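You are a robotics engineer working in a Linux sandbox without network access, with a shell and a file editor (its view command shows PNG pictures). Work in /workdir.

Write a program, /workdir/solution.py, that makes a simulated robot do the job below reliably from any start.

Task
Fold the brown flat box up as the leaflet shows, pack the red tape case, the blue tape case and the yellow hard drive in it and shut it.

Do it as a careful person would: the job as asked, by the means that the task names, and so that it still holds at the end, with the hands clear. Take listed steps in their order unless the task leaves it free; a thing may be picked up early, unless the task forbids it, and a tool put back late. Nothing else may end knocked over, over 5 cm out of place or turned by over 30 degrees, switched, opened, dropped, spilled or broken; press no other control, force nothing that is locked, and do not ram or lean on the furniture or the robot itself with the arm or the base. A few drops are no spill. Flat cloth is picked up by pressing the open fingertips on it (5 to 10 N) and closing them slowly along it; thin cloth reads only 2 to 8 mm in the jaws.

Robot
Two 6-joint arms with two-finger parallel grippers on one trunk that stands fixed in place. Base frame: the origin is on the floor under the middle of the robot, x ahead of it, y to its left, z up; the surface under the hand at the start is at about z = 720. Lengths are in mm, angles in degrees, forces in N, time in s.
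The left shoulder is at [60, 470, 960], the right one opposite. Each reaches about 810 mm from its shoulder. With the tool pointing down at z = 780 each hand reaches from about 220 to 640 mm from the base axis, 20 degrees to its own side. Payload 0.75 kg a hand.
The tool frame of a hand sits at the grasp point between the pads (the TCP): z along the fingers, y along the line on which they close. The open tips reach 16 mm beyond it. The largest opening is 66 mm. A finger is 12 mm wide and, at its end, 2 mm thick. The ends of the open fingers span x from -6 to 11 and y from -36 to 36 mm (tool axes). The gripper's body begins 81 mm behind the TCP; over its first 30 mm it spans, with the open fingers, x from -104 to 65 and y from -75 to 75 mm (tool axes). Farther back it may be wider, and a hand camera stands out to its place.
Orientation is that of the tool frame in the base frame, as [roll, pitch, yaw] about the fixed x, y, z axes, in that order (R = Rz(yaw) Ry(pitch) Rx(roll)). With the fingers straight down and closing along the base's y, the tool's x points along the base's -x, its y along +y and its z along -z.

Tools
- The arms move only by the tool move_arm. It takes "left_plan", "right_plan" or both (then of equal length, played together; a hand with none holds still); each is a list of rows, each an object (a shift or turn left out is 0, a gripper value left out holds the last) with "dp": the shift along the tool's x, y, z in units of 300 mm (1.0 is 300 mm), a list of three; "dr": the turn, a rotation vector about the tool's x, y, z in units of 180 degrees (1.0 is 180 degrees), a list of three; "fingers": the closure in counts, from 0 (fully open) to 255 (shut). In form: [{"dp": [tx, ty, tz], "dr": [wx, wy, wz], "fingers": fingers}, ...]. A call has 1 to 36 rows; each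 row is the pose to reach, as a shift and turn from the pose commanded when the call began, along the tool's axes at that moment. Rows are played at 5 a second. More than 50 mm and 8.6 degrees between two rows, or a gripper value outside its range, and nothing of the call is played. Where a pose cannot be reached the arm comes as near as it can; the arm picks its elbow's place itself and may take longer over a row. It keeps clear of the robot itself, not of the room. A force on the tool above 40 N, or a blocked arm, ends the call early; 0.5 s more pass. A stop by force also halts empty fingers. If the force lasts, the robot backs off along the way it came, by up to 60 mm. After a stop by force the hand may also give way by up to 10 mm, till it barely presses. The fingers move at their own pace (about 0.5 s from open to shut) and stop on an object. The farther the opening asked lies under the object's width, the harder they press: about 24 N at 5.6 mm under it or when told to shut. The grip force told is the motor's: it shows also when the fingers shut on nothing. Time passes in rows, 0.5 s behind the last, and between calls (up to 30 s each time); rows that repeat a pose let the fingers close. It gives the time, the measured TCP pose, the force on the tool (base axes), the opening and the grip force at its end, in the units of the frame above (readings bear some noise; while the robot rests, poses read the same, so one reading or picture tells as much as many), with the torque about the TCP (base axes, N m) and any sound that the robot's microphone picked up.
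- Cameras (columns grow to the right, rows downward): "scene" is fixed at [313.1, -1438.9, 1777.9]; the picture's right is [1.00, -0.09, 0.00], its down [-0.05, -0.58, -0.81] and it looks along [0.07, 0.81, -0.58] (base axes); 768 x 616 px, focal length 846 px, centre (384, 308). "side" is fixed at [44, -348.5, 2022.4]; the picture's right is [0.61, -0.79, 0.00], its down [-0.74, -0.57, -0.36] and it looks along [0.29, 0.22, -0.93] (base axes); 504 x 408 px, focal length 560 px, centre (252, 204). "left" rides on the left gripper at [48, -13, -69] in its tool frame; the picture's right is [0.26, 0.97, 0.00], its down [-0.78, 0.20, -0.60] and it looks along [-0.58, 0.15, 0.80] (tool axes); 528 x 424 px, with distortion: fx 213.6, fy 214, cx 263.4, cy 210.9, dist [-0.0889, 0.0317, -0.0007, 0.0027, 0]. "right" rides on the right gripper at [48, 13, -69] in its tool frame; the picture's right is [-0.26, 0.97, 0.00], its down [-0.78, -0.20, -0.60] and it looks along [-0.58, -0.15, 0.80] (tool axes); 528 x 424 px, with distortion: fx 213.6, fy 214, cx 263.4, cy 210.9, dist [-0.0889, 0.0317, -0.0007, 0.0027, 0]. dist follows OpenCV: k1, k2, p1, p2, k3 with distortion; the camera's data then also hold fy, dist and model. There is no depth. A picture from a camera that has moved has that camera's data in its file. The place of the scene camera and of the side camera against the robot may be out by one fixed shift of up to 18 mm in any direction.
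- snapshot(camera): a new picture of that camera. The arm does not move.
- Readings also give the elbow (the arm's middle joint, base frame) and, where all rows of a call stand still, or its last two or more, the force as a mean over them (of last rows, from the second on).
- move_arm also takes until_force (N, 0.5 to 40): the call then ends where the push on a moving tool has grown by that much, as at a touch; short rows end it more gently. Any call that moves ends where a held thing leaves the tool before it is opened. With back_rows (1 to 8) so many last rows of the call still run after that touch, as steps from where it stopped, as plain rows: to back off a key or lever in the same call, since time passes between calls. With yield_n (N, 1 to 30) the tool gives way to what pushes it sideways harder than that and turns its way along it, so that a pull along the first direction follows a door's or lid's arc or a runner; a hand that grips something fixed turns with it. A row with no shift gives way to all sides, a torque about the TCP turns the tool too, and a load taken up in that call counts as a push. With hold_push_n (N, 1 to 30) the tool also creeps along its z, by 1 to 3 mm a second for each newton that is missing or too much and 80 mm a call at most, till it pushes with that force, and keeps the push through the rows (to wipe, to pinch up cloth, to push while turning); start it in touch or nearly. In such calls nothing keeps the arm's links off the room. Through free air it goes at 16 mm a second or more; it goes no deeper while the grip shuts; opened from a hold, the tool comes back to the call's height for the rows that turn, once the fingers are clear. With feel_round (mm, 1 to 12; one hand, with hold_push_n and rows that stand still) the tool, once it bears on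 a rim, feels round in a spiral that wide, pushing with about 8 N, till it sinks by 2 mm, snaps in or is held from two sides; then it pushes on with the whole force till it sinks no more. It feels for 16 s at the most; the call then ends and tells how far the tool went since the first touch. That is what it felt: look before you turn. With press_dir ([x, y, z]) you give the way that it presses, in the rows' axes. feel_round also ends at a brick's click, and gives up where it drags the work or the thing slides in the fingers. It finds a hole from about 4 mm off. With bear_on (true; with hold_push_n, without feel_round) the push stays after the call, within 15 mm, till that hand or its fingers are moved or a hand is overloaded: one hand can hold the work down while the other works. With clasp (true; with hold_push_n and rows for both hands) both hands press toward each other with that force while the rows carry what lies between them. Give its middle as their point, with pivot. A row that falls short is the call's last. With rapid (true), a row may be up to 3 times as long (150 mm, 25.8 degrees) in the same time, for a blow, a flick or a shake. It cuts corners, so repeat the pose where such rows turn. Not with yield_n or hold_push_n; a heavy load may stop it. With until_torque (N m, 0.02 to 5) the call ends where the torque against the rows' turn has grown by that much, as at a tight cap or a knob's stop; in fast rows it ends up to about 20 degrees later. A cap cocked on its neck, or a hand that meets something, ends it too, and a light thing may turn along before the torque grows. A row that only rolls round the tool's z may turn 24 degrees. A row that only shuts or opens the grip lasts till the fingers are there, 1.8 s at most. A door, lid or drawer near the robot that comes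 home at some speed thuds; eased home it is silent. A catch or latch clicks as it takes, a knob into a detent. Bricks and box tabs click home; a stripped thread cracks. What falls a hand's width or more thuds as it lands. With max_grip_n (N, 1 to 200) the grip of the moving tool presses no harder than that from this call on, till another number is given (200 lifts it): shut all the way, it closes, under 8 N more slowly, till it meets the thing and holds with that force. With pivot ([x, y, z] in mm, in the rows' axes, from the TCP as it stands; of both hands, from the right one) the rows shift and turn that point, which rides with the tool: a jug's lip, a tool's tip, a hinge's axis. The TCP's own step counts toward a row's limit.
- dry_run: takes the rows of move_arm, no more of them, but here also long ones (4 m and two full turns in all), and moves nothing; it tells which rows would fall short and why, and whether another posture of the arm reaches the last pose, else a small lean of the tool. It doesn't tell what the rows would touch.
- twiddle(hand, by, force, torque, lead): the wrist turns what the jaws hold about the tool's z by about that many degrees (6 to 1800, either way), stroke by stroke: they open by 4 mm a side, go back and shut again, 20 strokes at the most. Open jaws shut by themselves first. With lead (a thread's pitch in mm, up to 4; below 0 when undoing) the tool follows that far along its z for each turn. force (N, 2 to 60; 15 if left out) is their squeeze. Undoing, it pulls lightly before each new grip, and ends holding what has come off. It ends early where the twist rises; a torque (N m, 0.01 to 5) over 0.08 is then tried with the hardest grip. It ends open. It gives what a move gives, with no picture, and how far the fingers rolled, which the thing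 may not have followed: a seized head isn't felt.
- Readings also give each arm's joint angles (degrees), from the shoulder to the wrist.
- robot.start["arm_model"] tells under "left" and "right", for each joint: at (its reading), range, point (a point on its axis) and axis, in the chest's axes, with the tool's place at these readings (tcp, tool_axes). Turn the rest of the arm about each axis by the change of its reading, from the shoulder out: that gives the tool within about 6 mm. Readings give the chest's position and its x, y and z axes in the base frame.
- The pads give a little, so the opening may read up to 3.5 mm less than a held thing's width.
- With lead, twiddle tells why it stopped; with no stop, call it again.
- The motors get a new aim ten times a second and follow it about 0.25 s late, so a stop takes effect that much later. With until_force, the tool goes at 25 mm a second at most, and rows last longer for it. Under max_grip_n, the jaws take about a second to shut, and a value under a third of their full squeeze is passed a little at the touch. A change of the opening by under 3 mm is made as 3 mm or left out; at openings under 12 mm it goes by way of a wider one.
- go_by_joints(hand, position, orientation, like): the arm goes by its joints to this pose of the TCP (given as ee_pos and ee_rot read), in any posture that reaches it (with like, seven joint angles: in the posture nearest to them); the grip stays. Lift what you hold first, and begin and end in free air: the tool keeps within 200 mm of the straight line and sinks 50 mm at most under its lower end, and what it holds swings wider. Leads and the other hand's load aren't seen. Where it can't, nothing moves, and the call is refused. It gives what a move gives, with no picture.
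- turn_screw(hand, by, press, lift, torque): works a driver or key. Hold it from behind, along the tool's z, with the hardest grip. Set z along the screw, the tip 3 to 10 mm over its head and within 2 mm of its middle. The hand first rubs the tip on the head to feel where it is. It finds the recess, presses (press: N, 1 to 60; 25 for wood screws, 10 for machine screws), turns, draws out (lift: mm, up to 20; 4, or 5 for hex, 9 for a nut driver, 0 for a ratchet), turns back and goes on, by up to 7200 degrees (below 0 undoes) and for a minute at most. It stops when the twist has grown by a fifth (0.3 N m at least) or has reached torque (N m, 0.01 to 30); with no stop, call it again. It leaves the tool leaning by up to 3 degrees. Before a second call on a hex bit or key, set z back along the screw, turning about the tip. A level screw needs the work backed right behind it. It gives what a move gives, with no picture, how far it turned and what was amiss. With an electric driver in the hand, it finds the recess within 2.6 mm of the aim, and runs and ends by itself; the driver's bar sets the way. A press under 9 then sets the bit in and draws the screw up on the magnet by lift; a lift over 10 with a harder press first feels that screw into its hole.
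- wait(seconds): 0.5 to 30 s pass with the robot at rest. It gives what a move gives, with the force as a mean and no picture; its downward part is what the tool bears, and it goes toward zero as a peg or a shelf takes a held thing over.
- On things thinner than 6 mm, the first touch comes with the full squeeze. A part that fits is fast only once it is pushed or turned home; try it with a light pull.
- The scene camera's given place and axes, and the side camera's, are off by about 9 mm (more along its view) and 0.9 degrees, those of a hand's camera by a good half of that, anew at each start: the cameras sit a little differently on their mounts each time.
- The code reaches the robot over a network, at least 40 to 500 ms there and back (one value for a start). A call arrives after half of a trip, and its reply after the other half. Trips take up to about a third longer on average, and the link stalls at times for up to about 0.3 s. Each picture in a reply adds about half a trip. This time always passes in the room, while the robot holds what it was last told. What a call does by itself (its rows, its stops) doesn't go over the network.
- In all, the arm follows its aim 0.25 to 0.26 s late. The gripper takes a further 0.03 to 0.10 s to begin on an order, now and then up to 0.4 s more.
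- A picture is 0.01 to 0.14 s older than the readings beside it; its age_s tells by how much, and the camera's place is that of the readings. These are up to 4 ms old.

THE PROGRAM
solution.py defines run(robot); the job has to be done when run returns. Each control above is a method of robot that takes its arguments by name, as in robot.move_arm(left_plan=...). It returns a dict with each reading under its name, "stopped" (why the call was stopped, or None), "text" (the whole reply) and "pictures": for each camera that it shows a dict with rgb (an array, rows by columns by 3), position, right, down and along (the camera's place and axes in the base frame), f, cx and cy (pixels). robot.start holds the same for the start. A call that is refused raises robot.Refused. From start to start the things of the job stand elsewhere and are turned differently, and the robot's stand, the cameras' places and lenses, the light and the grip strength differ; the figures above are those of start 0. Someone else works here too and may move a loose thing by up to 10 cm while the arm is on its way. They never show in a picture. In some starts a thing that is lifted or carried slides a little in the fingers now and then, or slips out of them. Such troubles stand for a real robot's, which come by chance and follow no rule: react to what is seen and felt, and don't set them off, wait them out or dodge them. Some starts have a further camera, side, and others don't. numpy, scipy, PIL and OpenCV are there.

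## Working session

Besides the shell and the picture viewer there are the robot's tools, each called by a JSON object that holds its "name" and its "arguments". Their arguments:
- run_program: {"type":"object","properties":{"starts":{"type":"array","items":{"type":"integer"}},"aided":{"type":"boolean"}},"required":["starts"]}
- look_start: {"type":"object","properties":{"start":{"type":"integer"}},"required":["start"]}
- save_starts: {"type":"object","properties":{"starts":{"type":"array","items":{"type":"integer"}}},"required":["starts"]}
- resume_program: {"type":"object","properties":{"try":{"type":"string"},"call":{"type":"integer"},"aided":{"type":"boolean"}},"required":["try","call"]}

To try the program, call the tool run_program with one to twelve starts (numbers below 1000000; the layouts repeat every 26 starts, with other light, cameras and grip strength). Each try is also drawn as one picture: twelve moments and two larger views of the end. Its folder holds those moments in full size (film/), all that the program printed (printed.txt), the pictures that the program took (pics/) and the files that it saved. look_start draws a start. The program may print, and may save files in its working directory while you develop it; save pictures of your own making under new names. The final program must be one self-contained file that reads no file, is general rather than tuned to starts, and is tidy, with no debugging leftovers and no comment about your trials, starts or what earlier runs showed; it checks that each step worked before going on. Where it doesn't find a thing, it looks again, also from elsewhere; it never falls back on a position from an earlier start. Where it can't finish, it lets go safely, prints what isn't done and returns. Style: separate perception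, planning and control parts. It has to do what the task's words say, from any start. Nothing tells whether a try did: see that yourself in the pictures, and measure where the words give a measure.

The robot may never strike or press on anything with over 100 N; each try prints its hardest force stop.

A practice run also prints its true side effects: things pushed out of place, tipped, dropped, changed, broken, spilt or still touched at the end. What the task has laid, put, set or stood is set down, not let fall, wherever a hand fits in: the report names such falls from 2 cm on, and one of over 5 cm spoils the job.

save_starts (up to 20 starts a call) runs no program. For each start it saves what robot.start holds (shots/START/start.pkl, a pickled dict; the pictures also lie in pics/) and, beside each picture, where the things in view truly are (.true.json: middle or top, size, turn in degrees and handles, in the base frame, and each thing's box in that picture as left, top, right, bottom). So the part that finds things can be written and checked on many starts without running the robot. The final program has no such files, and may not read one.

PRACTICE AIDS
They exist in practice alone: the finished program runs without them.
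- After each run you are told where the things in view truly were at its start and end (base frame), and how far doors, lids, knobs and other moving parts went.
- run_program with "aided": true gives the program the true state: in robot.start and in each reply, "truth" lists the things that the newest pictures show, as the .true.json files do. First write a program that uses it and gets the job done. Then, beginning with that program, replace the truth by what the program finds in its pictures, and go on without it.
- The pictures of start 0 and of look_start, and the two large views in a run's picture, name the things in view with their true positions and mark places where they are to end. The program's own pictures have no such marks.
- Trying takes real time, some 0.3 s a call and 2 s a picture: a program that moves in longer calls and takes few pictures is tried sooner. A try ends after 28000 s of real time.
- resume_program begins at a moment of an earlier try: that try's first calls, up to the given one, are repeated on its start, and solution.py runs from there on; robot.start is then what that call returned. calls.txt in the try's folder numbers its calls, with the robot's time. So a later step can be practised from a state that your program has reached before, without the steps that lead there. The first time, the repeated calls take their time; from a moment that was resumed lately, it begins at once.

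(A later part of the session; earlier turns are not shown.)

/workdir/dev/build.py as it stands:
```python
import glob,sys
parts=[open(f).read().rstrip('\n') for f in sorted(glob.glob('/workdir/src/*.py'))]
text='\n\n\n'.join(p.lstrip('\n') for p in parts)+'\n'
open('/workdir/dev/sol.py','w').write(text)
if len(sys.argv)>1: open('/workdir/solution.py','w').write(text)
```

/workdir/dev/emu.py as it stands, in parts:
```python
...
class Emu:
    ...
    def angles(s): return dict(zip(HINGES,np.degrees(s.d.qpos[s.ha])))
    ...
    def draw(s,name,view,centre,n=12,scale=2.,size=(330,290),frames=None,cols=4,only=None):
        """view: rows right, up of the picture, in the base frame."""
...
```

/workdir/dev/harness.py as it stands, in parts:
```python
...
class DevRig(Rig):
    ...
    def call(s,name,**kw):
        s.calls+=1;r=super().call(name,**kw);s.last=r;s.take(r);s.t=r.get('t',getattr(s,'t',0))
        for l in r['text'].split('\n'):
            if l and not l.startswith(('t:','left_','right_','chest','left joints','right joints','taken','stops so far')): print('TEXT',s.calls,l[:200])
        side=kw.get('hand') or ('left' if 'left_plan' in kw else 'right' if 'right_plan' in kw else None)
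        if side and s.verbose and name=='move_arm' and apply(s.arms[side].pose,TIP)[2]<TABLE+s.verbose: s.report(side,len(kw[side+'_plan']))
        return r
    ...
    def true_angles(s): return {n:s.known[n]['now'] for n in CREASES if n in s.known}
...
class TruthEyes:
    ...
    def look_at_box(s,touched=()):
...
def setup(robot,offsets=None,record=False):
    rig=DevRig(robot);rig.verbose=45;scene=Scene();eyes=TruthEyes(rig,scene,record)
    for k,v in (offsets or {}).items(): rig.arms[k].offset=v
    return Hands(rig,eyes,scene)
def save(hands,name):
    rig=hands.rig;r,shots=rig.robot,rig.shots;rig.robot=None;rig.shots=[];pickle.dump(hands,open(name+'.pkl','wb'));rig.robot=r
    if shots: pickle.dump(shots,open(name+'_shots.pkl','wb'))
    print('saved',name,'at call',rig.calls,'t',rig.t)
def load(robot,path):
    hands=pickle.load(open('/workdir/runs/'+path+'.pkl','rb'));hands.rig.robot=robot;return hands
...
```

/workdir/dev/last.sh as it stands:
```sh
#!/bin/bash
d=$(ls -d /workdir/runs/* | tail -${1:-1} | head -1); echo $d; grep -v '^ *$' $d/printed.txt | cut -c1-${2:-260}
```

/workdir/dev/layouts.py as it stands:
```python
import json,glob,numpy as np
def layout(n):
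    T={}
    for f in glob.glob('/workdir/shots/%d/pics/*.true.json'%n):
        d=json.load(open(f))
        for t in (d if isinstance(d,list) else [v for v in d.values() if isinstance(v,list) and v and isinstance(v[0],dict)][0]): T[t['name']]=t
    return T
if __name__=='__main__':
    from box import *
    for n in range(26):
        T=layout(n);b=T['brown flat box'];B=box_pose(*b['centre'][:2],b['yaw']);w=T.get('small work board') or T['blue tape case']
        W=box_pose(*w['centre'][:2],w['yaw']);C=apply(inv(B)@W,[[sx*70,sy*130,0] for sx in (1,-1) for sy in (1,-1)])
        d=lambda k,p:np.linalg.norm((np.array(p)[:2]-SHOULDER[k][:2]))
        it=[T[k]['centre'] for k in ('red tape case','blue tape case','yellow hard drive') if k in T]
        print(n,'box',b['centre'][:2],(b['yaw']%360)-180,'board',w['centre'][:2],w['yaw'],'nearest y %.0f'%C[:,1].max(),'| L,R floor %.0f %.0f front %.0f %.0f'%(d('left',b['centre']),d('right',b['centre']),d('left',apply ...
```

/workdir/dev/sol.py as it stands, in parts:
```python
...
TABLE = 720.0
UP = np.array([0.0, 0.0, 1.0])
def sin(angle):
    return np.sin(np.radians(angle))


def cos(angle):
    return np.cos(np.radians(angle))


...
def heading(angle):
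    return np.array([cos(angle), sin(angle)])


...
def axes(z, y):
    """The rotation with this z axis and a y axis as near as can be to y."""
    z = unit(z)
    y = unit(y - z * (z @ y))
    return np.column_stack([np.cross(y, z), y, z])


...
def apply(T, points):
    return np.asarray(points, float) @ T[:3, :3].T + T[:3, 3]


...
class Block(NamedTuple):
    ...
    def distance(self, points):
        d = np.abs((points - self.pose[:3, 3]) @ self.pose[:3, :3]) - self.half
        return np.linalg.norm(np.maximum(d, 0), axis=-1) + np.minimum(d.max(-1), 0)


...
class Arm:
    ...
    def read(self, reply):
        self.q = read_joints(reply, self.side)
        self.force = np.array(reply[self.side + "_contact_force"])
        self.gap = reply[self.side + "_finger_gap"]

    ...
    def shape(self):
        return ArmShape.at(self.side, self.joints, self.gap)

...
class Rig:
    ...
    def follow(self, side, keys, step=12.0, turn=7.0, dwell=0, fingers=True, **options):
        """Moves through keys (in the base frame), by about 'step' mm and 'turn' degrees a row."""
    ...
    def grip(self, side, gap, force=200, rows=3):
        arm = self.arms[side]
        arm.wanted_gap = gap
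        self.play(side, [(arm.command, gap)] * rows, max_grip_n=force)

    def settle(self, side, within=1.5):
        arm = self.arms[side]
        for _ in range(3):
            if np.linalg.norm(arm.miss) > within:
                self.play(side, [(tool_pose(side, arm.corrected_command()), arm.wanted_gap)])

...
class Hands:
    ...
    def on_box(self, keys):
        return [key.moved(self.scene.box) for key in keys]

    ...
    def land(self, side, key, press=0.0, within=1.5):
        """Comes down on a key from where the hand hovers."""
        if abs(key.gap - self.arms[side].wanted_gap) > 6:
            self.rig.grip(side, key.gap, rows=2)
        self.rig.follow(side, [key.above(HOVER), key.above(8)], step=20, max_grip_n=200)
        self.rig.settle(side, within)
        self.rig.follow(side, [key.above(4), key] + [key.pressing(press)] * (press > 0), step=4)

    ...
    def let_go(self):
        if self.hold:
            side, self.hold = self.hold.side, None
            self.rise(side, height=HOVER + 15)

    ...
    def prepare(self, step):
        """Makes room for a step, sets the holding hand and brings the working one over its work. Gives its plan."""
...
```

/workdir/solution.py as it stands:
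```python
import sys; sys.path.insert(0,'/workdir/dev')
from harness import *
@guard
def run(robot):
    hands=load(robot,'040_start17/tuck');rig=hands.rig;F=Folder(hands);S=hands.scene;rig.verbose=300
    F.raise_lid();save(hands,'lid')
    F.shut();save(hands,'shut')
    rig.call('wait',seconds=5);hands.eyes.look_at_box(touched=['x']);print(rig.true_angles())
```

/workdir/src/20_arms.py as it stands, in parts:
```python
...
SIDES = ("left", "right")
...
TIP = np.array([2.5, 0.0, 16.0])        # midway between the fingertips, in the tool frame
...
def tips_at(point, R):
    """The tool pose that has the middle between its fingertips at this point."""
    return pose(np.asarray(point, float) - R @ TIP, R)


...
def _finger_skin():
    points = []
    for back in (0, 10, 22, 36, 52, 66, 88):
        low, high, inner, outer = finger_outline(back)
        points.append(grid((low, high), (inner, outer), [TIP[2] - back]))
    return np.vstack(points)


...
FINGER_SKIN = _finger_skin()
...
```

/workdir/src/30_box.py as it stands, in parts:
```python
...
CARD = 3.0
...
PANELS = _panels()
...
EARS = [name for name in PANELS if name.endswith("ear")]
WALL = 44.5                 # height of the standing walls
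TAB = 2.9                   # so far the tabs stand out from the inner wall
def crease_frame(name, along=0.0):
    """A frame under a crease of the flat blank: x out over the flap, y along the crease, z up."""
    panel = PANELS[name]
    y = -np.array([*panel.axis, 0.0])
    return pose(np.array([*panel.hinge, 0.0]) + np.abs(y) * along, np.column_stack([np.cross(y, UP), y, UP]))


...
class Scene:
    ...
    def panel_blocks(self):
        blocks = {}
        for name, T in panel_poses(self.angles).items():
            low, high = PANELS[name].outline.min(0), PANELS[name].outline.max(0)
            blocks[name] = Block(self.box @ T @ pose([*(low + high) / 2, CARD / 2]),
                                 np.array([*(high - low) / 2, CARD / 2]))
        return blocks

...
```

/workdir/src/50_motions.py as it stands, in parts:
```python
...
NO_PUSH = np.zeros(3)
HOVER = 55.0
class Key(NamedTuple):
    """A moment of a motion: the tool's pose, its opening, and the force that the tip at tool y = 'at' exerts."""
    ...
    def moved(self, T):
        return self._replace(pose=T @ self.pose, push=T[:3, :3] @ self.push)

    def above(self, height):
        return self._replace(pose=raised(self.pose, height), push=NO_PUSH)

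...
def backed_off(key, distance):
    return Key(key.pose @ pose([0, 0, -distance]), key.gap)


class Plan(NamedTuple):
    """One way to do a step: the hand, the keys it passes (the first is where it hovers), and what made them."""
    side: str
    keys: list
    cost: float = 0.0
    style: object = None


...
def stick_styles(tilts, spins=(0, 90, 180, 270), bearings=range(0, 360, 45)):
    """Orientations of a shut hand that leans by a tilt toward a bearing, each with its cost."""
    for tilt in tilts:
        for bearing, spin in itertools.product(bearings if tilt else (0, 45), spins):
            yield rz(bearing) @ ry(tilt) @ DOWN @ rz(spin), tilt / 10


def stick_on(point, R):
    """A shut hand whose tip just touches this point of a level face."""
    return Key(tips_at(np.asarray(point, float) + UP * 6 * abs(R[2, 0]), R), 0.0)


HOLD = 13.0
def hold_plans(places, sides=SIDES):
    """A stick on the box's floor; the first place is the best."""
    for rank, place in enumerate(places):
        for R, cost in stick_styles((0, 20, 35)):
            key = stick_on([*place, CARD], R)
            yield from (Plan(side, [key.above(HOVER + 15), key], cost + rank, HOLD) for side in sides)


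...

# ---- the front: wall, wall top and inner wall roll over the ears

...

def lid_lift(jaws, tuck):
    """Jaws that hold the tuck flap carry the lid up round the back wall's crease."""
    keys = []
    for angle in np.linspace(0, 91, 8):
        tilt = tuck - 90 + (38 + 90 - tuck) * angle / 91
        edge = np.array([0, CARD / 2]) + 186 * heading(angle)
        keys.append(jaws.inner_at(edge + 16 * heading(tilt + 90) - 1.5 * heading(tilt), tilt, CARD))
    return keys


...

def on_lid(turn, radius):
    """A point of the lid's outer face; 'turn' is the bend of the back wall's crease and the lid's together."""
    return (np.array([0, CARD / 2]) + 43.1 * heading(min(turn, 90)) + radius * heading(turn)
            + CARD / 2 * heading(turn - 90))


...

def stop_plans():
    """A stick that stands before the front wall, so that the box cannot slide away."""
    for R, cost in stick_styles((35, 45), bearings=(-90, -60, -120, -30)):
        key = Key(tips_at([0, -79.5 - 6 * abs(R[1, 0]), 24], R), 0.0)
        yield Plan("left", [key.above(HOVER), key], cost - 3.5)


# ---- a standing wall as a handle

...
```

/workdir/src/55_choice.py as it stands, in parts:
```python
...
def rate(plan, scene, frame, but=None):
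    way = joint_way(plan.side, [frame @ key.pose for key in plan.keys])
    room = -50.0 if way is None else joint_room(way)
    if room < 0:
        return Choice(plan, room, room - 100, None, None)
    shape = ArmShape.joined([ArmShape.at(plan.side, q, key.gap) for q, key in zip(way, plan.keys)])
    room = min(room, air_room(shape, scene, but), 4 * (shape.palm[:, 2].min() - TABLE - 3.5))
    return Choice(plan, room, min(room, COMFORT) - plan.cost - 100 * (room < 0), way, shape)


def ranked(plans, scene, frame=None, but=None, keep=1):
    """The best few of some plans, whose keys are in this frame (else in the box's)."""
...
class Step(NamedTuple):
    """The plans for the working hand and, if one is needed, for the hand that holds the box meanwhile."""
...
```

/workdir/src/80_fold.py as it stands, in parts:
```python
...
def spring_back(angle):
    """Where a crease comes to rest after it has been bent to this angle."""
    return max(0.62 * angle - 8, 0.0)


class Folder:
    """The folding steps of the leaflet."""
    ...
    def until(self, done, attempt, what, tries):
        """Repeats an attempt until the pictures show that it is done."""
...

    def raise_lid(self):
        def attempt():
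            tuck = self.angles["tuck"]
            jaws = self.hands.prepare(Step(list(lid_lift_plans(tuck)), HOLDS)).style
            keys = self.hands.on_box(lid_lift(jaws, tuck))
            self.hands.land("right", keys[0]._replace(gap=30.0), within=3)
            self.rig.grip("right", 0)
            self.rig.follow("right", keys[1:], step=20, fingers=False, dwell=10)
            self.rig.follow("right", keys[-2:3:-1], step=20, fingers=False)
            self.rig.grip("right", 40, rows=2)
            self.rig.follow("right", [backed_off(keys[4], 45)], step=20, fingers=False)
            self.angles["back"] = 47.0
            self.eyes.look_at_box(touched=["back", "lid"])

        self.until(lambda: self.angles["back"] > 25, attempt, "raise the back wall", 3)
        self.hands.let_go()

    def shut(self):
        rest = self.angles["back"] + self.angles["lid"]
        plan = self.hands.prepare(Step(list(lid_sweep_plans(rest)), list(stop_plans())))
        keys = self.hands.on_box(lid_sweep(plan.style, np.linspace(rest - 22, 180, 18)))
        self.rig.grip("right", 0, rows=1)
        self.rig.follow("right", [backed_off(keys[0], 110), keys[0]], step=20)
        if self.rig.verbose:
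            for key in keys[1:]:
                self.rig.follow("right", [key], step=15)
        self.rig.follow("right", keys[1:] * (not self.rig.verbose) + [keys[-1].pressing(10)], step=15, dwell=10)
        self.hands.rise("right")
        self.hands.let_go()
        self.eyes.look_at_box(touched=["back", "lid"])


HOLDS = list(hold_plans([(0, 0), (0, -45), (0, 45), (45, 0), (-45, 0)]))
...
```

```bash
cd /workdir; dev/last.sh 1 200 | head -100
```

```text
/workdir/runs/041_start17
652 l4 tip [-101 -0 30] miss [1 -0 -3] F [-1 2 1] gap 25 | box [333, 18] -164.0 
653 l1 tip [-100 -1 31] miss [1 -1 -2] F [-3 8 -2] gap 25 | box [333, 18] -164.0 
654 l2 tip [-100 -1 23] miss [1 -1 -2] F [-1 2 2] gap 25 | box [333, 18] -164.0 
655 l3 tip [-102 -1 23] miss [1 -1 -3] F [0 -0 6] gap 2 | box [331, 18] -164.0 
656 l4 tip [-102 -1 23] miss [2 -2 -3] F [2 -5 1] gap 2 | box [350, -2] -154.0 
657 l2 tip [-104 -1 22] miss [1 -2 -3] F [3 -8 2] gap 25 | box [350, -2] -154.0 
658 l7 tip [-105 1 83] miss [-1 0 2] F [1 -2 -2] gap 25 | box [350, -2] -154.0 
668 l4 tip [-101 -35 31] miss [0 -0 -3] F [0 1 2] gap 25 | box [350, -2] -154.0 
669 l2 tip [-101 -35 23] miss [1 -0 -2] F [-0 2 0] gap 25 | box [350, -2] -154.0 
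670 l3 tip [-102 -35 23] miss [0 -0 -3] F [-1 3 7] gap 2 | box [349, -3] -154.0 
671 l4 tip [-103 -35 23] miss [1 -1 -2] F [4 -8 0] gap 2 | box [368, -3] -154.0 
672 l2 tip [-103 -35 23] miss [1 -1 -3] F [2 -6 2] gap 25 | box [368, -3] -154.0 
673 l7 tip [-104 -34 82] miss [-1 0 1] F [1 -0 -2] gap 25 | box [368, -3] -154.0 
683 l2 tip [0 -44 77] miss [0 1 2] F [-1 6 -2] gap 0 | box [368, -3] -154.0 
684 l4 tip [0 -40 21] miss [0 5 8] F [0 -2 9] gap 0 | box [368, -3] -154.0 in=96
685 l1 tip [0 -40 17] miss [1 4 4] F [0 2 10] gap 0 | box [367, -2] -154.0 tilt5 to=88 in=91
686 l1 tip [0 -38 12] miss [-0 1 -1] F [1 3 10] gap 0 | box [366, 0] -154.0 tilt13 
687 l4 tip [-0 -36 11] miss [-1 4 6] F [0 8 20] gap 0 | box [367, 0] -154.0 tilt12 
693 r2 tip [36 265 74] miss [-0 -0 -0] F [-4 -2 -2] gap 30 | box [368, 1] -153.0 tilt11 to=92 in=87 ba=-2 rw=82
694 r4 tip [29 258 28] miss [-1 -2 1] F [-1 -1 2] gap 30 | box [368, 1] -153.0 tilt11 ba=-9 li=-6
695 r2 tip [30 258 19] miss [0 -1 0] F [2 0 3] gap 30 | box [368, 1] -153.0 tilt11 
696 r3 tip [31 260 18] miss [1 -0 -0] F [1 2 2] gap 2 | box [367, 2] -153.0 tilt11 tu=105
697 r31 tip [30 74 195] miss [0 3 -6] F [5 7 -4] gap 2 | box [367, 4] -153.0 tilt13 to=95 in=84 ba=13 li=81 tu=22
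698 r9 tip [31 188 164] miss [1 -1 0] F [-4 -2 -0] gap 2 | box [367, 4] -153.0 tilt10 ba=-0 li=51 tu=54
699 r2 tip [30 188 164] miss [0 -1 -0] F [-5 -2 -1] gap 40 | box [367, 4] -153.0 tilt10 li=42
700 r3 tip [42 170 204] miss [0 -1 0] F [0 0 -2] gap 40 | box [367, 4] -153.0 tilt10 li=39
704 look box [367, 4] -153.0 tilt10 
705 l8 tip [-2 -33 76] miss [-3 0 1] F [0 -1 -3] gap 0 | box [364, 9] -153.0 
712 r2 tip [100 36 81] miss [-1 -2 0] F [4 0 1] gap 25 | box [364, 9] -153.0 li=33
713 r4 tip [102 33 33] miss [1 -2 -0] F [-1 0 2] gap 25 | box [364, 9] -153.0 
714 r2 tip [102 34 25] miss [1 -1 -0] F [-1 -1 2] gap 25 | box [364, 9] -153.0 
715 r3 tip [101 33 24] miss [1 -2 -1] F [-1 1 7] gap 2 | box [362, 8] -154.0 
716 r8 tip [100 34 25] miss [-1 -1 -1] F [-5 -2 -3] gap 2 | box [346, -34] -144.0 
717 r2 tip [101 34 25] miss [-1 -0 -0] F [-4 -1 -4] gap 25 | box [346, -34] -144.0 
718 r7 tip [100 35 80] miss [-2 0 -1] F [-0 -1 -3] gap 25 | box [346, -34] -144.0 
727 r4 tip [101 35 33] miss [-0 -0 -0] F [-1 -1 2] gap 25 | box [346, -34] -144.0 
728 r2 tip [102 35 25] miss [0 0 -0] F [-0 1 2] gap 25 | box [346, -34] -144.0 
729 r3 tip [101 36 24] miss [1 1 -1] F [0 -0 4] gap 2 | box [345, -35] -144.0 
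730 r4 tip [100 36 25] miss [-1 -1 -1] F [-4 -2 -3] gap 2 | box [344, -53] -144.0 
731 r2 tip [100 37 25] miss [-1 1 -0] F [-4 -1 -2] gap 25 | box [345, -53] -144.0 
732 r7 tip [100 37 81] miss [-1 1 0] F [0 -1 -3] gap 25 | box [345, -53] -144.0 
743 l4 tip [1 -1 13] miss [1 -1 -2] F [-1 -5 2] gap 0 | box [345, -53] -144.0 
744 l4 tip [1 -1 6] miss [1 -1 -0] F [-1 4 19] gap 0 | box [345, -53] -144.0 
751 r4 tip [29 274 25] miss [-1 3 0] F [4 -1 1] gap 30 | box [345, -53] -144.0 
752 r2 tip [29 274 15] miss [-1 2 -1] F [3 -2 2] gap 30 | box [345, -53] -144.0 
753 r3 tip [27 275 16] miss [-3 3 -0] F [3 -1 2] gap 0 | box [345, -53] -144.0 
754 r31 tip [30 63 202] miss [0 -1 0] F [4 3 -0] gap 0 | box [345, -53] -144.0 li=38
755 r9 tip [30 189 168] miss [-0 -0 2] F [-1 0 2] gap 0 | box [345, -53] -144.0 
756 r2 tip [30 189 165] miss [0 -0 -1] F [1 -0 2] gap 40 | box [345, -53] -144.0 
757 r3 tip [42 184 208] miss [0 -1 -1] F [-0 -1 -3] gap 40 | box [345, -53] -144.0 
761 look box [345, -53] -144.0 
768 r2 tip [31 273 69] miss [0 2 -2] F [1 -0 1] gap 30 | box [345, -53] -144.0 
769 r4 tip [29 274 25] miss [-1 3 0] F [4 -2 2] gap 30 | box [345, -53] -144.0 
770 r1 tip [28 272 24] miss [-2 1 -0] F [-4 1 -3] gap 30 | box [345, -53] -144.0 
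771 r2 tip [30 271 15] miss [-0 -0 -1] F [4 -1 2] gap 30 | box [345, -53] -144.0 
772 r3 tip [28 272 15] miss [-2 1 -1] F [1 -0 2] gap 0 | box [345, -53] -144.0 
773 r31 tip [29 62 201] miss [-0 -1 -0] F [4 2 -0] gap 0 | box [345, -53] -144.0 
774 r9 tip [30 189 167] miss [-0 0 2] F [-0 0 2] gap 0 | box [345, -53] -144.0 tu=57
775 r2 tip [29 190 167] miss [-0 1 1] F [-1 -0 1] gap 40 | box [345, -53] -144.0 
776 r3 tip [42 183 208] miss [0 -1 -0] F [-0 -1 -4] gap 40 | box [345, -53] -144.0 
780 look box [345, -53] -144.0 
Traceback (most recent call last):
  File "/workdir/dev/harness.py", line 71, in run
    try: main(robot)
         ~~~~^^^^^^^
  File "solution.py", line 6, in run
    F.raise_lid();save(hands,'lid')
    ~~~~~~~~~~~^^
  File "/workdir/dev/sol.py", line 1379, in raise_lid
    self.until(lambda: self.angles["back"] > 25, attempt, "raise the back wall", 3)
    ~~~~~~~~~~^^^^^^^^^^^^^^^^^^^^^^^^^^^^^^^^^^^^^^^^^^^^^^^^^^^^^^^^^^^^^^^^^^^^^
  File "/workdir/dev/sol.py", line 1237, in until
    raise Stuck(f"could not {what}")
sol.Stuck: could not raise the back wall
```

View /workdir/runs/041_start17/film.png

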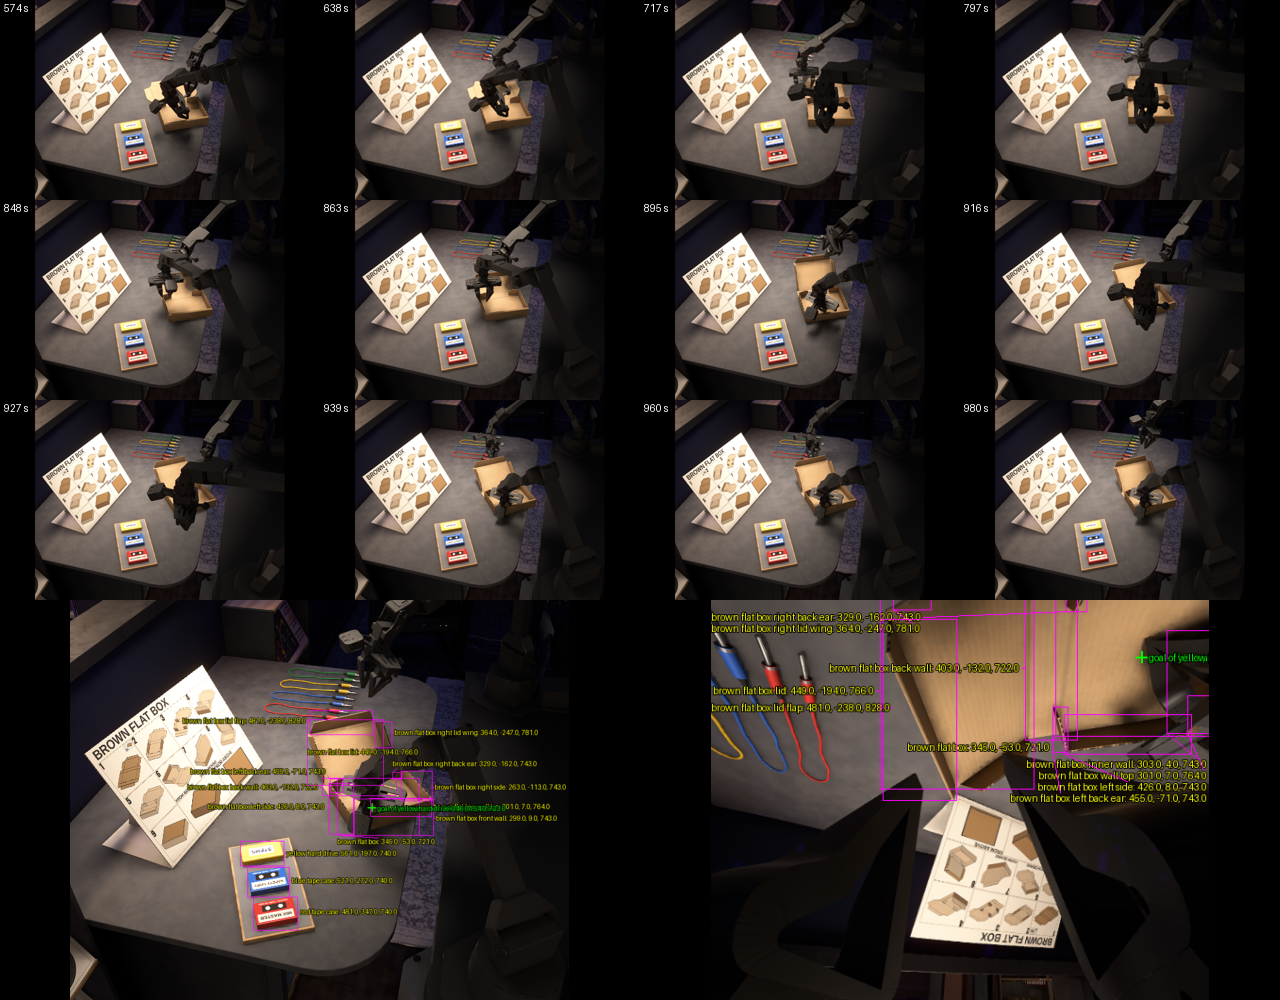

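```bash
cd /workdir
cat dev/f6.py dev/m3.py dev/f5.py; cat runs/040_start17/printed.txt | grep -v '^ *$' | cut -c1-200 | head -40
```

```text
from harness import *
from emu import Emu
import io,contextlib
def start(place=(360,60,-150),sides=(88,88),top=73,front=28,mu=.9,mut=.55,kc=1.5,grip=33,err=(0,0,0),upto=140):
    A=dict(sideR=sides[0],sideL=sides[1],fearR=74,fearL=74,bearR=74,bearL=74,top=top,front=front)
    robot=Emu(place,mu=mu,mut=mut,kc=kc,angles=A,grip=grip);robot.film=True;hands=setup(robot);rig=hands.rig;rig.verbose=0
    look=hands.eyes.look_at_box
    def noisy(touched=()): look();hands.scene.box=hands.scene.box@pose([0,err[0],err[1]]);hands.scene.angles['top']+=err[2]
    hands.eyes.look_at_box=noisy;noisy()
    return robot,hands
def ang(robot): a=robot.angles();return '%.0f/%.0f/%.0f'%(a['front'],a['top'],a['inner'])
def real(kind,**kw):
    robot,hands=start(**kw);rig=hands.rig;S=hands.scene
    jaws=hands.prepare(Step(list(front_plans(28,180)),REAR_HOLDS)).style
    keys=hands.on_box(front_raise(jaws,28)+front_roll(jaws,60,140))
    rig.grip('left',OPEN,rows=1);rig.follow('left',keys[:2],step=20);rig.follow('left',keys[2:],step=8);hands.eyes.look_at_box();out=[ang(robot)]
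    def key(z,tilt,gap,push=(0,0),out=-8): return jaws.inner_at(np.array([out,z])-gap/2*heading(tilt),tilt,gap,push)._replace(at=0.).moved(S.box)
    if kind==0: K=[key(12,0,32,(0,-4),-13),key(8,0,26,(0,0),-11),key(8,0,0),key(8,0,0,(12,0),-5),key(11,0,0,(12,4),-5),key(10,-8,0,(12,0),-5),key(10,6,0,(12,0),-5),key(10,-10,0,(18,0),-5),key(10,0,30)]
    else: robot.grip=robot.limit['left']=19;K=[key(3,0,37,(0,-8),-16),key(3,0,0,(0,-6),-4)]+[key(4,t,0,(8,-6),-4) for t in(-7,3,-7,3)]
    for k in K:
        try: rig.follow('left',[k],step=4,dwell=3);out.append(ang(robot))
        except Mishap: out.append('!')
    return ' '.join(out)
def job(a): return real(a[0],**a[1])
if __name__=='__main__':
    import multiprocessing as mp
    J=[(k,kw) for k in(0,1) for kw in(dict(),dict(kc=1.9),dict(kc=1.2),dict(mut=.75))]
    for j,r in zip(J,mp.Pool(2).map(job,J,1)): print(j,r)
from harness import *
from layouts import layout
def scene_of(n):
    T=layout(n);b=T['brown flat box'];S=Scene();S.box=lying([*b['centre'][:2],b['yaw']]);w=T.get('small work board') or T['blue tape case']
    S.bystanders['board']=Block(lying([*w['centre'][:2],w['yaw']],726),BOARD_SIZE/2)
    for k in ITEM_SIZES:
        if k in T: S.items[k]=lying([*T[k]['centre'][:2],T[k]['yaw']],732)
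    return S
if __name__=='__main__':
  for n in range(26):
    S=scene_of(n);here=place_of(S.box);flat=box_room(S,here)
    S.angles.update({k:85. for k in CREASES if 'ear' in k or 'side' in k},front=20,top=60)
    P=list(front_plans('left',20));best=[]
    for turns in ((0,),(0,-10,10,-20,20,-30,30)):
      got='none'
      for place,cost in itertools.chain([(here,0)],places_for_box(S,turns)):
        c=ranked(P,replace(S,box=lying(place)))[0]
        if c.room>5: got='%s cost %.0f'%((place-here).round(),cost);break
      best.append(got)
    print(n,np.r_[here[:2],wrap(here[2]-180)].round(),'board',place_of(S.bystanders['board'].pose).round(),'room flat %.0f'%flat,best)
from harness import *
S=Scene();S.angles.update({'left side':92,'right side':92});B=S.panel_blocks()['left side']
skin=np.vstack([np.linspace(FINGER_SKIN[i:i+4],FINGER_SKIN[i+4:i+8],6).reshape(-1,3) for i in range(0,24,4)])
for tilt in (0,15,26,35):
  row=[]
  for slant in (-30,-15,0,12):
    lean=from_rotvec(tilt*np.cross(UP,[-sin(slant),-cos(slant),0]));d=[]
    for flip in (1,-1):
      keys=ear_way('left front ear',(lean,flip),np.linspace(-50,EAR_END,20));F=lambda k:np.vstack([skin+[0,k.gap/2,0],(skin+[0,k.gap/2,0])*[1,-1,1]])
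      d.append(min(B.distance(apply(k.pose,F(k))).min() for k in keys))
    row.append('%d:%.0f/%.0f'%(slant,*d))
  print(tilt,row)
473 look box [357, 58] -153.0 
491 look box [352, 55] -154.0 rw=4
507 look box [350, 54] -154.0 rw=25
539 look box [330, 36] -164.0 rw=95
the left wing: a pose is out of the right hand's reach
TEXT 552 stopped in row 4 (right hand): the force on the tool passed its limit at 40 N (the readings are from after the stop); the commanded pose is now the measured one
fold the left wing up: the right arm was stopped: stopped in row 4 (right hand): the force on the tool passed its limit at 40 N (the readings are from after the stop); the commanded pose is now the me
575 look box [331, 35] -164.0 lw=14
TEXT 586 stopped in row 21 (right hand): the held thing left the tool; the commanded pose is now the measured one
TEXT 587 stopped in row 1 (right hand): the held thing left the tool; the commanded pose is now the measured one
596 look box [329, 32] -164.0 lw=92
saved wings at call 596 t 760.8
613 look box [331, 23] -164.0 tu=2
630 look box [333, 20] -164.0 tu=26
646 look box [333, 18] -164.0 tu=98
saved tuck at call 646 t 832.8
```

```bash
cd /workdir; python3 - <<'E'
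import re
def sub(path,a,b,n=1):
    s=open(path).read();assert a in s,(path,a);open(path,'w').write(s.replace(a,b,n))
def between(path,a,b,new):
    s=open(path).read();i=s.index(a);j=s.index(b,i) if b else len(s);open(path,'w').write(s[:i]+new+s[j:])
sub('src/20_arms.py','for back in (0, 10, 22, 36, 52, 66, 88):','for back in (0, 8, 16, 25, 34, 44, 55, 66, 88):')
sub('src/50_motions.py','''    """One way to do a step: the hand, the keys it passes (the first is where it hovers), and what made them."""
    side: str
    keys: list
    cost: float = 0.0
    style: object = None
''','''    """One way to do a step: the hand, the keys it passes (the first is where it hovers), what made them, and
    the panels that it must not touch."""
    side: str
    keys: list
    cost: float = 0.0
    style: object = None
    avoid: tuple = ()
''')
sub('src/50_motions.py','yield from (Plan(side, [key.above(HOVER + 15), key], cost + rank, HOLD) for side in sides)','yield from (Plan(side, [key.above(HOVER + 15), key], cost + rank, HOLD, WALLS) for side in sides)')
sub('src/30_box.py','WALL = 44.5 ','WALLS = ("left side", "right side", "front", "inner")\nWALL = 44.5 ')
sub('src/55_choice.py','''4 * (shape.palm[:, 2].min() - TABLE - 3.5))
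''','''4 * (shape.palm[:, 2].min() - TABLE - 3.5))
    if plan.avoid and room >= 0:
        blocks = scene.panel_blocks()
        room = min(room, 3 * (min(blocks[name].distance(shape.hand).min() for name in plan.avoid) - 6))
''')
sub('src/50_motions.py','''# ---- the front: wall''','''# ---- a back ear has to stand square, or the back wall catches under it. A stick bends it on, once the sides are fast

SQUARE_END = 155.0


def ear_squaring(name, R, angles):
    across = -1 if "left" in name else 1
    outward = lambda angle: np.array([across * cos(angle), sin(angle), 0])
    skin = (np.vstack([FINGER_SKIN, FINGER_SKIN * [1, -1, 1]]) - TIP) @ R.T
    skin = skin[skin[:, 2] < 19]
    return [Key(tips_at([101.5 * across, 73.2, 24] + 38 * outward(angle + 90)
                        + (CARD / 2 - (skin @ outward(angle)).min()) * outward(angle), R), 0.0) for angle in angles]


def ear_squaring_plans(name, rest):
    for R, cost in stick_styles((0, 20, 35)):
        keys = ear_squaring(name, R, np.linspace(rest - 16, SQUARE_END, 4))
        keys = [keys[0].above(HOVER), *keys, keys[1].above(HOVER)]
        yield from (Plan(side, keys, cost, R, (PANELS[name].parent,)) for side in SIDES)


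# ---- the front: wall''')
between('src/50_motions.py','def lid_lift(jaws','def on_lid(','''def lid_lift(style, angles):
    """Fingertips that pinch a wing carry the lid round the back wall's crease; the wing turns between them."""
    (across, flip, least), frame, keys = style[:3], crease_frame("back"), []
    for angle in angles:
        pinch, slope = np.array([0, CARD / 2]) + 125 * heading(angle) + 17 * heading(angle + 90), max(least, angle + 50)
        push = (3 * heading(angle) + 2.5 * heading(angle + 90)) * min(angle / 10, 1)
        R = axes([-cos(slope), 0, -sin(slope)], [0, flip, 0])
        keys.append(Key(tips_at([pinch[0], -96 * across, pinch[1]], R), 28.0, np.array([push[0], 0, push[1]])).moved(frame))
    return keys


def lid_lift_plans(rest):
    for style in itertools.product((1, -1), (1, -1), (90, 72, 108), (90, 80, 70)):
        keys = lid_lift(style, np.linspace(rest, style[3], 4))
        keys = [backed_off(keys[0], HOVER), *keys, backed_off(keys[2], 45)]
        yield from (Plan(side, keys, abs(style[2] - 90) / 15 + (90 - style[3]) / 3, style) for side in SIDES)


''')
between('src/50_motions.py','def stop_plans','# ---- a standing wall','''def stop_plans():
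    """A stick that bears on the front wall's top, so that the box can neither tip nor slide."""
    for R, cost in stick_styles((40, 48), bearings=(-90, -65, -115)):
        key = stick_on([0, -74.5, WALL + CARD / 2], R)
        yield Plan("left", [key.above(HOVER), key], cost - 4, HOLD)


''')
between('src/80_fold.py','    def raise_lid','    def shut','''    def square_back_ears(self):
        def attempt():
            plan = self.hands.prepare(Step(list(ear_squaring_plans(name, self.angles[name])), HOLDS))
            way = lambda *span: self.hands.on_box(ear_squaring(name, plan.style, np.linspace(*span)))
            keys = way(self.angles[name] - 16, SQUARE_END, 10)
            self.hands.land(plan.side, keys[0], within=2)
            self.rig.follow(plan.side, keys[1:])
            self.rig.settle(plan.side, 2)
            back = way(SQUARE_END, 76, 6)
            self.rig.follow(plan.side, back + [back[-1].above(HOVER)], step=20)
            self.angles[name] = 92.0
            self.eyes.look_at_box(touched=[name])

        for name in ("right back ear", "left back ear"):
            self.until(lambda: self.angles[name] >= 87, attempt, f"square the {name}", 3)

    def raise_lid(self):
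        def attempt():
            rest = self.angles["back"]
            plan = self.hands.prepare(Step(list(lid_lift_plans(rest)), HOLDS))
            side, end = plan.side, plan.style[3]
            way = lambda *span: self.hands.on_box(lid_lift(plan.style, np.linspace(*span)))
            first = way(rest, rest, 1)[0]._replace(push=NO_PUSH)
            self.rig.grip(side, first.gap, rows=1)
            self.rig.follow(side, [backed_off(first, HOVER), first], step=20)
            self.rig.grip(side, 0, force=16)
            self.rig.follow(side, way(rest, end, 12)[1:], step=20, fingers=False, dwell=10)
            back = [key._replace(push=NO_PUSH) for key in way(end, spring_back(end), 5)]
            self.rig.follow(side, back, step=20, fingers=False)
            self.rig.grip(side, first.gap, rows=2)
            self.rig.follow(side, [backed_off(back[-1], 45)], step=20)
            self.angles["back"] = spring_back(end)
            self.eyes.look_at_box(touched=["back", "lid"])

        self.until(lambda: self.angles["back"] > 25, attempt, "raise the back wall", 3)
        self.hands.let_go()

''')
E
python3 dev/build.py
cat > dev/g1.py <<'E'
from harness import *
from emu import Emu
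def start(place=(380,-60,-170),mu=.9,mut=.55,kc=1.5,items=(),**A0):
    A=dict(sideR=90,sideL=90,fearR=90,fearL=90,bearR=76,bearL=74,top=90,front=90,inner=90,wingR=93,wingL=93,tuck=98);A.update(A0)
    robot=Emu(place,mu=mu,mut=mut,kc=kc,angles=A,items=items);robot.film=True;hands=setup(robot);hands.rig.verbose=0;hands.eyes.look_at_box()
    return robot,hands
if __name__=='__main__':
    robot,hands=start();F=Folder(hands);hands.rig.verbose=0
    t=time.time();F.square_back_ears();print(time.time()-t)
    hands.rig.verbose=300;F.raise_lid();robot.frames=[];F.shut();print(robot.angles())
    B=robot.B();robot.draw('e',[B[:3,1],UP],apply(B,[0,20,100]),scale=.9,frames=robot.frames[len(robot.frames)//3:])
E
cd dev; timeout 550 python3 g1.py
```

```text
14 look box [380, -59] -170.2 fr=90 to=89 in=90 tu=98 rs=90 rfe=90 rbe=84 rw=93 ls=90 lfe=90 lbe=74 lw=93
20 look box [380, -59] -170.2 
26 look box [380, -59] -170.3 Traceback (most recent call last):
  File "/workdir/dev/g1.py", line 9, in <module>
    t=time.time();F.square_back_ears();print(time.time()-t)
                  ~~~~~~~~~~~~~~~~~~^^
  File "/workdir/dev/sol.py", line 1408, in square_back_ears
    self.until(lambda: self.angles[name] >= 87, attempt, f"square the {name}", 3)
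    ~~~~~~~~~~^^^^^^^^^^^^^^^^^^^^^^^^^^^^^^^^^^^^^^^^^^^^^^^^^^^^^^^^^^^^^^^^^^^
  File "/workdir/dev/sol.py", line 1266, in until
    raise Stuck(f"could not {what}")
sol.Stuck: could not square the right back ear
```

```bash
cd /workdir; cat > dev/ed.py <<'E'
def sub(path,a,b,n=1):
    path='/workdir/'+path;s=open(path).read();assert a in s,(path,a);open(path,'w').write(s.replace(a,b,n))
def between(path,a,b,new):
    path='/workdir/'+path;s=open(path).read();i=s.index(a);j=s.index(b,i) if b else len(s);open(path,'w').write(s[:i]+new+s[j:])
E
cd dev; python3 - <<'E'
from ed import *
sub('src/80_fold.py','''            keys = way(self.angles[name] - 16, SQUARE_END, 10)
''','''            end = next(ends)
            keys = way(self.angles[name] - 16, end, 10)
''')
sub('src/80_fold.py','back = way(SQUARE_END, 76, 6)','back = way(end, 76, 6)')
sub('src/80_fold.py','''            self.until(lambda: self.angles[name] >= 87''','''            ends = iter(SQUARE_END + np.array([0, 7, 12]))
            self.until(lambda: self.angles[name] >= 87''')
sub('src/50_motions.py','SQUARE_END = 155.0','SQUARE_END = 157.0')
E
python3 build.py; timeout 550 python3 g1.py
```

```text
14 look box [380, -59] -170.2 fr=90 to=89 in=90 tu=98 rs=90 rfe=90 rbe=87 rw=93 ls=90 lfe=90 lbe=74 lw=93
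20 look box [380, -59] -170.2 rbe=91
33 look box [379, -59] -170.2 lbe=87
7.025021553039551
34 l9 tip [45 0 73] miss [0 0 0] F [0 0 0] gap -2 | box [379, -59] -170.2 
38 l4 tip [-45 0 11] miss [0 -0 0] F [0 0 0] gap -2 | box [379, -59] -170.2 
39 l4 tip [-45 -1 3] miss [0 -1 0] F [-0 1 13] gap -2 | box [379, -59] -170.4 
42 r1 tip [95 202 74] miss [-0 0 -0] F [0 0 0] gap 28 | box [379, -59] -170.4 
43 r4 tip [96 201 19] miss [-0 0 0] F [0 0 0] gap 28 | box [379, -59] -170.4 
44 r3 tip [96 201 19] miss [0 -0 -0] F [-0 2 8] gap 2 | box [379, -59] -170.4 
45 r21 tip [97 87 127] miss [2 -0 -1] F [0 1 -5] gap 2 | box [380, -56] -171.8 ba=71 li=8 rw=88
46 r9 tip [97 161 97] miss [1 1 -0] F [-0 0 0] gap 2 | box [380, -58] -170.7 ba=39 li=2
47 r2 tip [97 160 97] miss [1 0 -0] F [0 0 0] gap 28 | box [380, -58] -170.6 ba=32 rw=93
48 r3 tip [95 159 142] miss [-1 1 0] F [0 0 0] gap 28 | box [380, -58] -170.6 
49 look box [380, -58] -170.6 
50 l9 tip [-45 0 73] miss [-1 -0 0] F [0 0 0] gap -2 | box [380, -58] -170.6 
53 l4 tip [0 -75 54] miss [0 -0 -0] F [0 0 0] gap -2 | box [380, -58] -170.6 
54 l4 tip [1 -76 46] miss [1 -1 0] F [1 1 14] gap -2 | box [380, -58] -170.8 
59 r1 tip [1 293 114] miss [0 0 -0] F [0 0 0] gap -2 | box [380, -58] -170.5 
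60 r7 tip [1 223 29] miss [1 -0 -0] F [0 0 0] gap -2 | box [380, -58] -170.5 
61 r2 tip [0 216 54] miss [-0 0 -0] F [0 0 0] gap -2 | box [380, -58] -170.5 
62 r2 tip [0 206 78] miss [-0 0 0] F [-0 1 0] gap -2 | box [380, -58] -170.5 ba=39
63 r2 tip [0 191 99] miss [0 0 -0] F [0 0 -0] gap -2 | box [381, -58] -170.6 ba=45
64 r2 tip [0 173 117] miss [-0 1 -0] F [0 1 0] gap -2 | box [381, -58] -170.6 tilt1 ba=50 li=5
65 r2 tip [0 152 132] miss [0 1 -1] F [0 1 -0] gap -2 | box [381, -58] -170.7 tilt1 ba=56
66 r2 tip [0 130 143] miss [-0 1 -1] F [-0 1 -0] gap -2 | box [381, -58] -170.6 tilt2 to=91 ba=63 li=8
67 r2 tip [1 105 151] miss [-1 2 -0] F [-1 2 -1] gap -2 | box [382, -58] -170.4 tilt2 ba=71
68 r2 tip [0 79 154] miss [-0 1 0] F [1 2 1] gap -2 | box [381, -58] -170.7 tilt2 ba=81
69 r2 tip [1 61 152] miss [-1 2 -0] F [-1 2 1] gap -2 | box [382, -58] -170.5 tilt2 ba=88
70 r2 tip [0 43 148] miss [-1 1 1] F [0 2 1] gap -2 | box [382, -58] -170.7 tilt3 ba=91 li=17 lbe=90
71 r2 tip [1 26 141] miss [-1 1 1] F [0 2 1] gap -2 | box [382, -58] -170.7 tilt3 li=27
72 r2 tip [1 11 131] miss [-1 1 1] F [0 2 1] gap -2 | box [382, -58] -170.7 tilt3 li=37
73 r2 tip [1 -2 118] miss [-1 1 1] F [1 3 1] gap -2 | box [381, -58] -170.9 tilt3 li=46
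74 r2 tip [1 -13 103] miss [-1 1 1] F [0 3 2] gap -2 | box [382, -58] -170.7 tilt3 li=58
75 r2 tip [0 -21 87] miss [-1 1 1] F [0 3 2] gap -2 | box [382, -58] -170.7 tilt3 li=69
76 r2 tip [0 -26 70] miss [-1 1 2] F [0 3 2] gap -2 | box [382, -58] -170.7 tilt2 li=79
77 r2 tip [-0 -28 53] miss [-2 0 3] F [0 2 2] gap -2 | box [382, -58] -170.6 tilt1 li=88
78 r12 tip [1 -27 46] miss [-1 2 -4] F [-2 -0 8] gap -2 | box [382, -58] -170.6 li=92
79 r8 tip [1 -29 106] miss [-0 0 1] F [0 1 1] gap -2 | box [382, -58] -170.6 tilt1 ba=84 li=68
80 l8 tip [0 -72 116] miss [-2 -1 -0] F [0 0 0] gap -2 | box [381, -55] -170.6 
81 look box [381, -55] -170.6 
{'front': np.float64(90.33366658979428), 'top': np.float64(88.85515574686974), 'inner': np.float64(90.20833103927313), 'back': np.float64(83.84398678705963), 'lid': np.float64(67.24163703988052), 'tuck': np.float64(98.05944978053287), 'sideR': np.float64(90.81070653584491), 'fearR': np.float64(89.90185052308513), 'bearR': np.float64(89.34066922477365), 'wingR': np.float64(92.92326950258361), 'sideL': np.float64(90.87691884434886), 'fearL': np.float64(89.9015504203523), 'bearL': np.float64(89.34430108617721), 'wingL': np.float64(92.9049724851895)}
```

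```bash
cd /workdir; cat > solution.py <<'E'
import sys; sys.path.insert(0,'/workdir/dev')
from harness import *
@guard
def run(robot):
    hands=load(robot,'040_start17/tuck');rig=hands.rig;F=Folder(hands);S=hands.scene;rig.verbose=0
    F.square_back_ears();save(hands,'square');rig.verbose=300
    F.raise_lid();save(hands,'lid')
    F.shut();save(hands,'shut')
    rig.call('wait',seconds=5);hands.eyes.look_at_box(touched=['x']);print(rig.true_angles())
E
```

```text
(no output)
```

{"name": "resume_program", "arguments": {"try": "040_start17", "call": 646, "aided": true}}

```text
start 17: the program ran to its end; ended at 1075 s after 179 calls; force stops 0; side effects: masters lid is still touched; picture: runs/042_start17/film.png
truly, at the start (base frame, mm): brown flat box middle [400.0, -77.0, 721.0], turned -178.0 degrees; red tape case middle [481.0, 347.0, 740.0], turned 28.0 degrees; brown flat box inside top [400.0, -79.0, 723.0], turned -178.0 degrees; blue tape case middle [521.0, 272.0, 740.0], turned 28.0 degrees; yellow hard drive middle [561.0, 197.0, 740.0], turned 28.0 degrees; brown flat box right side middle [277.0, -81.0, 721.0], turned to 0.0 degrees (shut 90.0, open 0.0); brown flat box right front ear middle [274.0, 19.0, 721.0], turned to -0.0 degrees (shut 90.0, open 0.0); brown flat box right back ear middle [280.0, -178.0, 721.0], turned to 0.0 degrees (shut 90.0, open 0.0); brown flat box front wall middle [397.0, 21.0, 721.0], turned to -0.0 degrees (shut 90.0, open 0.0); brown flat box wall top middle [397.0, 46.0, 721.0], turned to -0.0 degrees (shut 90.0, open 0.0); brown flat box back wall middle [403.0, -176.0, 721.0], turned to -0.0 degrees (shut 90.0, open 0.0); brown flat box inner wall middle [396.0, 70.0, 721.0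], turned to 0.0 degrees (shut 90.0, open 0.0); brown flat box right lid wing middle [293.0, -275.0, 721.0], turned to 0.0 degrees (shut 90.0, open 0.0); brown flat box lid middle [406.0, -269.0, 721.0], turned to 0.0 degrees (shut 90.0, open 0.0); brown flat box left side middle [523.0, -74.0, 721.0], turned to 0.0 degrees (shut 90.0, open 0.0); small work board middle [521.0, 272.0, 726.0], turned 28.0 degrees
truly, at the end (base frame, mm): brown flat box middle [434.0, -1.0, 721.0], turned -175.0 degrees; red tape case middle [481.0, 347.0, 740.0], turned 28.0 degrees; brown flat box inside top [434.0, -3.0, 723.0], turned -175.0 degrees; blue tape case middle [521.0, 272.0, 740.0], turned 28.0 degrees; yellow hard drive middle [561.0, 197.0, 740.0], turned 28.0 degrees; brown flat box lid flap middle [430.0, 47.0, 819.0], turned to 97.8 degrees (shut 90.0, open 0.0); brown flat box lid middle [436.0, -21.0, 800.0], turned to 67.5 degrees (shut 90.0, open 0.0); brown flat box wall top middle [428.0, 72.0, 765.0], turned to 82.3 degrees (shut 90.0, open 0.0); brown flat box inner wall middle [429.0, 68.0, 744.0], turned to 96.7 degrees (shut 90.0, open 0.0); brown flat box front wall middle [428.0, 75.0, 743.0], turned to 89.4 degrees (shut 90.0, open 0.0); brown flat box right lid wing middle [338.0, -18.0, 787.0], turned to 90.2 degrees (shut 90.0, open 0.0); brown flat box left lid wing middle [531.0, -3.0, 787.0], turned to 92.3 degrees (shut 90.0, open 0.0); brown flat box right side middle [333.0, -9.0, 743.0], turned to 89.6 degrees (shut 90.0, open 0.0); brown flat box left side middle [535.0, 7.0, 743.0], turned to 90.4 degrees (shut 90.0, open 0.0); brown flat box right back ear middle [363.0, -81.0, 743.0], turned to 89.0 degrees (shut 90.0, open 0.0);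 small work board middle [521.0, 272.0, 726.0], turned 28.0 degrees
truly, parts that move: brown flat box right side turns from 90 (shut) to 0 (open) degrees: 0 at the start, 0 to 90.6 on the way, 89.6 at the end; brown flat box right front ear turns from 90 (shut) to 0 (open) degrees: -0 at the start, -0 to 89.6 on the way, 89.5 at the end; brown flat box right back ear turns from 90 (shut) to 0 (open) degrees: 0 at the start, 0 to 153.9 on the way, 89 at the end; brown flat box front wall turns from 90 (shut) to 0 (open) degrees: -0 at the start, -0 to 90.6 on the way, 89.4 at the end; brown flat box wall top turns from 90 (shut) to 0 (open) degrees: -0 at the start, -0 to 82.3 on the way, 82.3 at the end; brown flat box back wall turns from 90 (shut) to 0 (open) degrees: -0 at the start, -0.7 to 90.6 on the way, 83.1 at the end; brown flat box inner wall turns from 90 (shut) to 0 (open) degrees: 0 at the start, 0 to 97.8 on the way, 96.7 at the end; brown flat box right lid wing turns from 90 (shut) to 0 (open) degrees: 0 at the start, 0 to 95.1 on the way, 90.2 at the end
```

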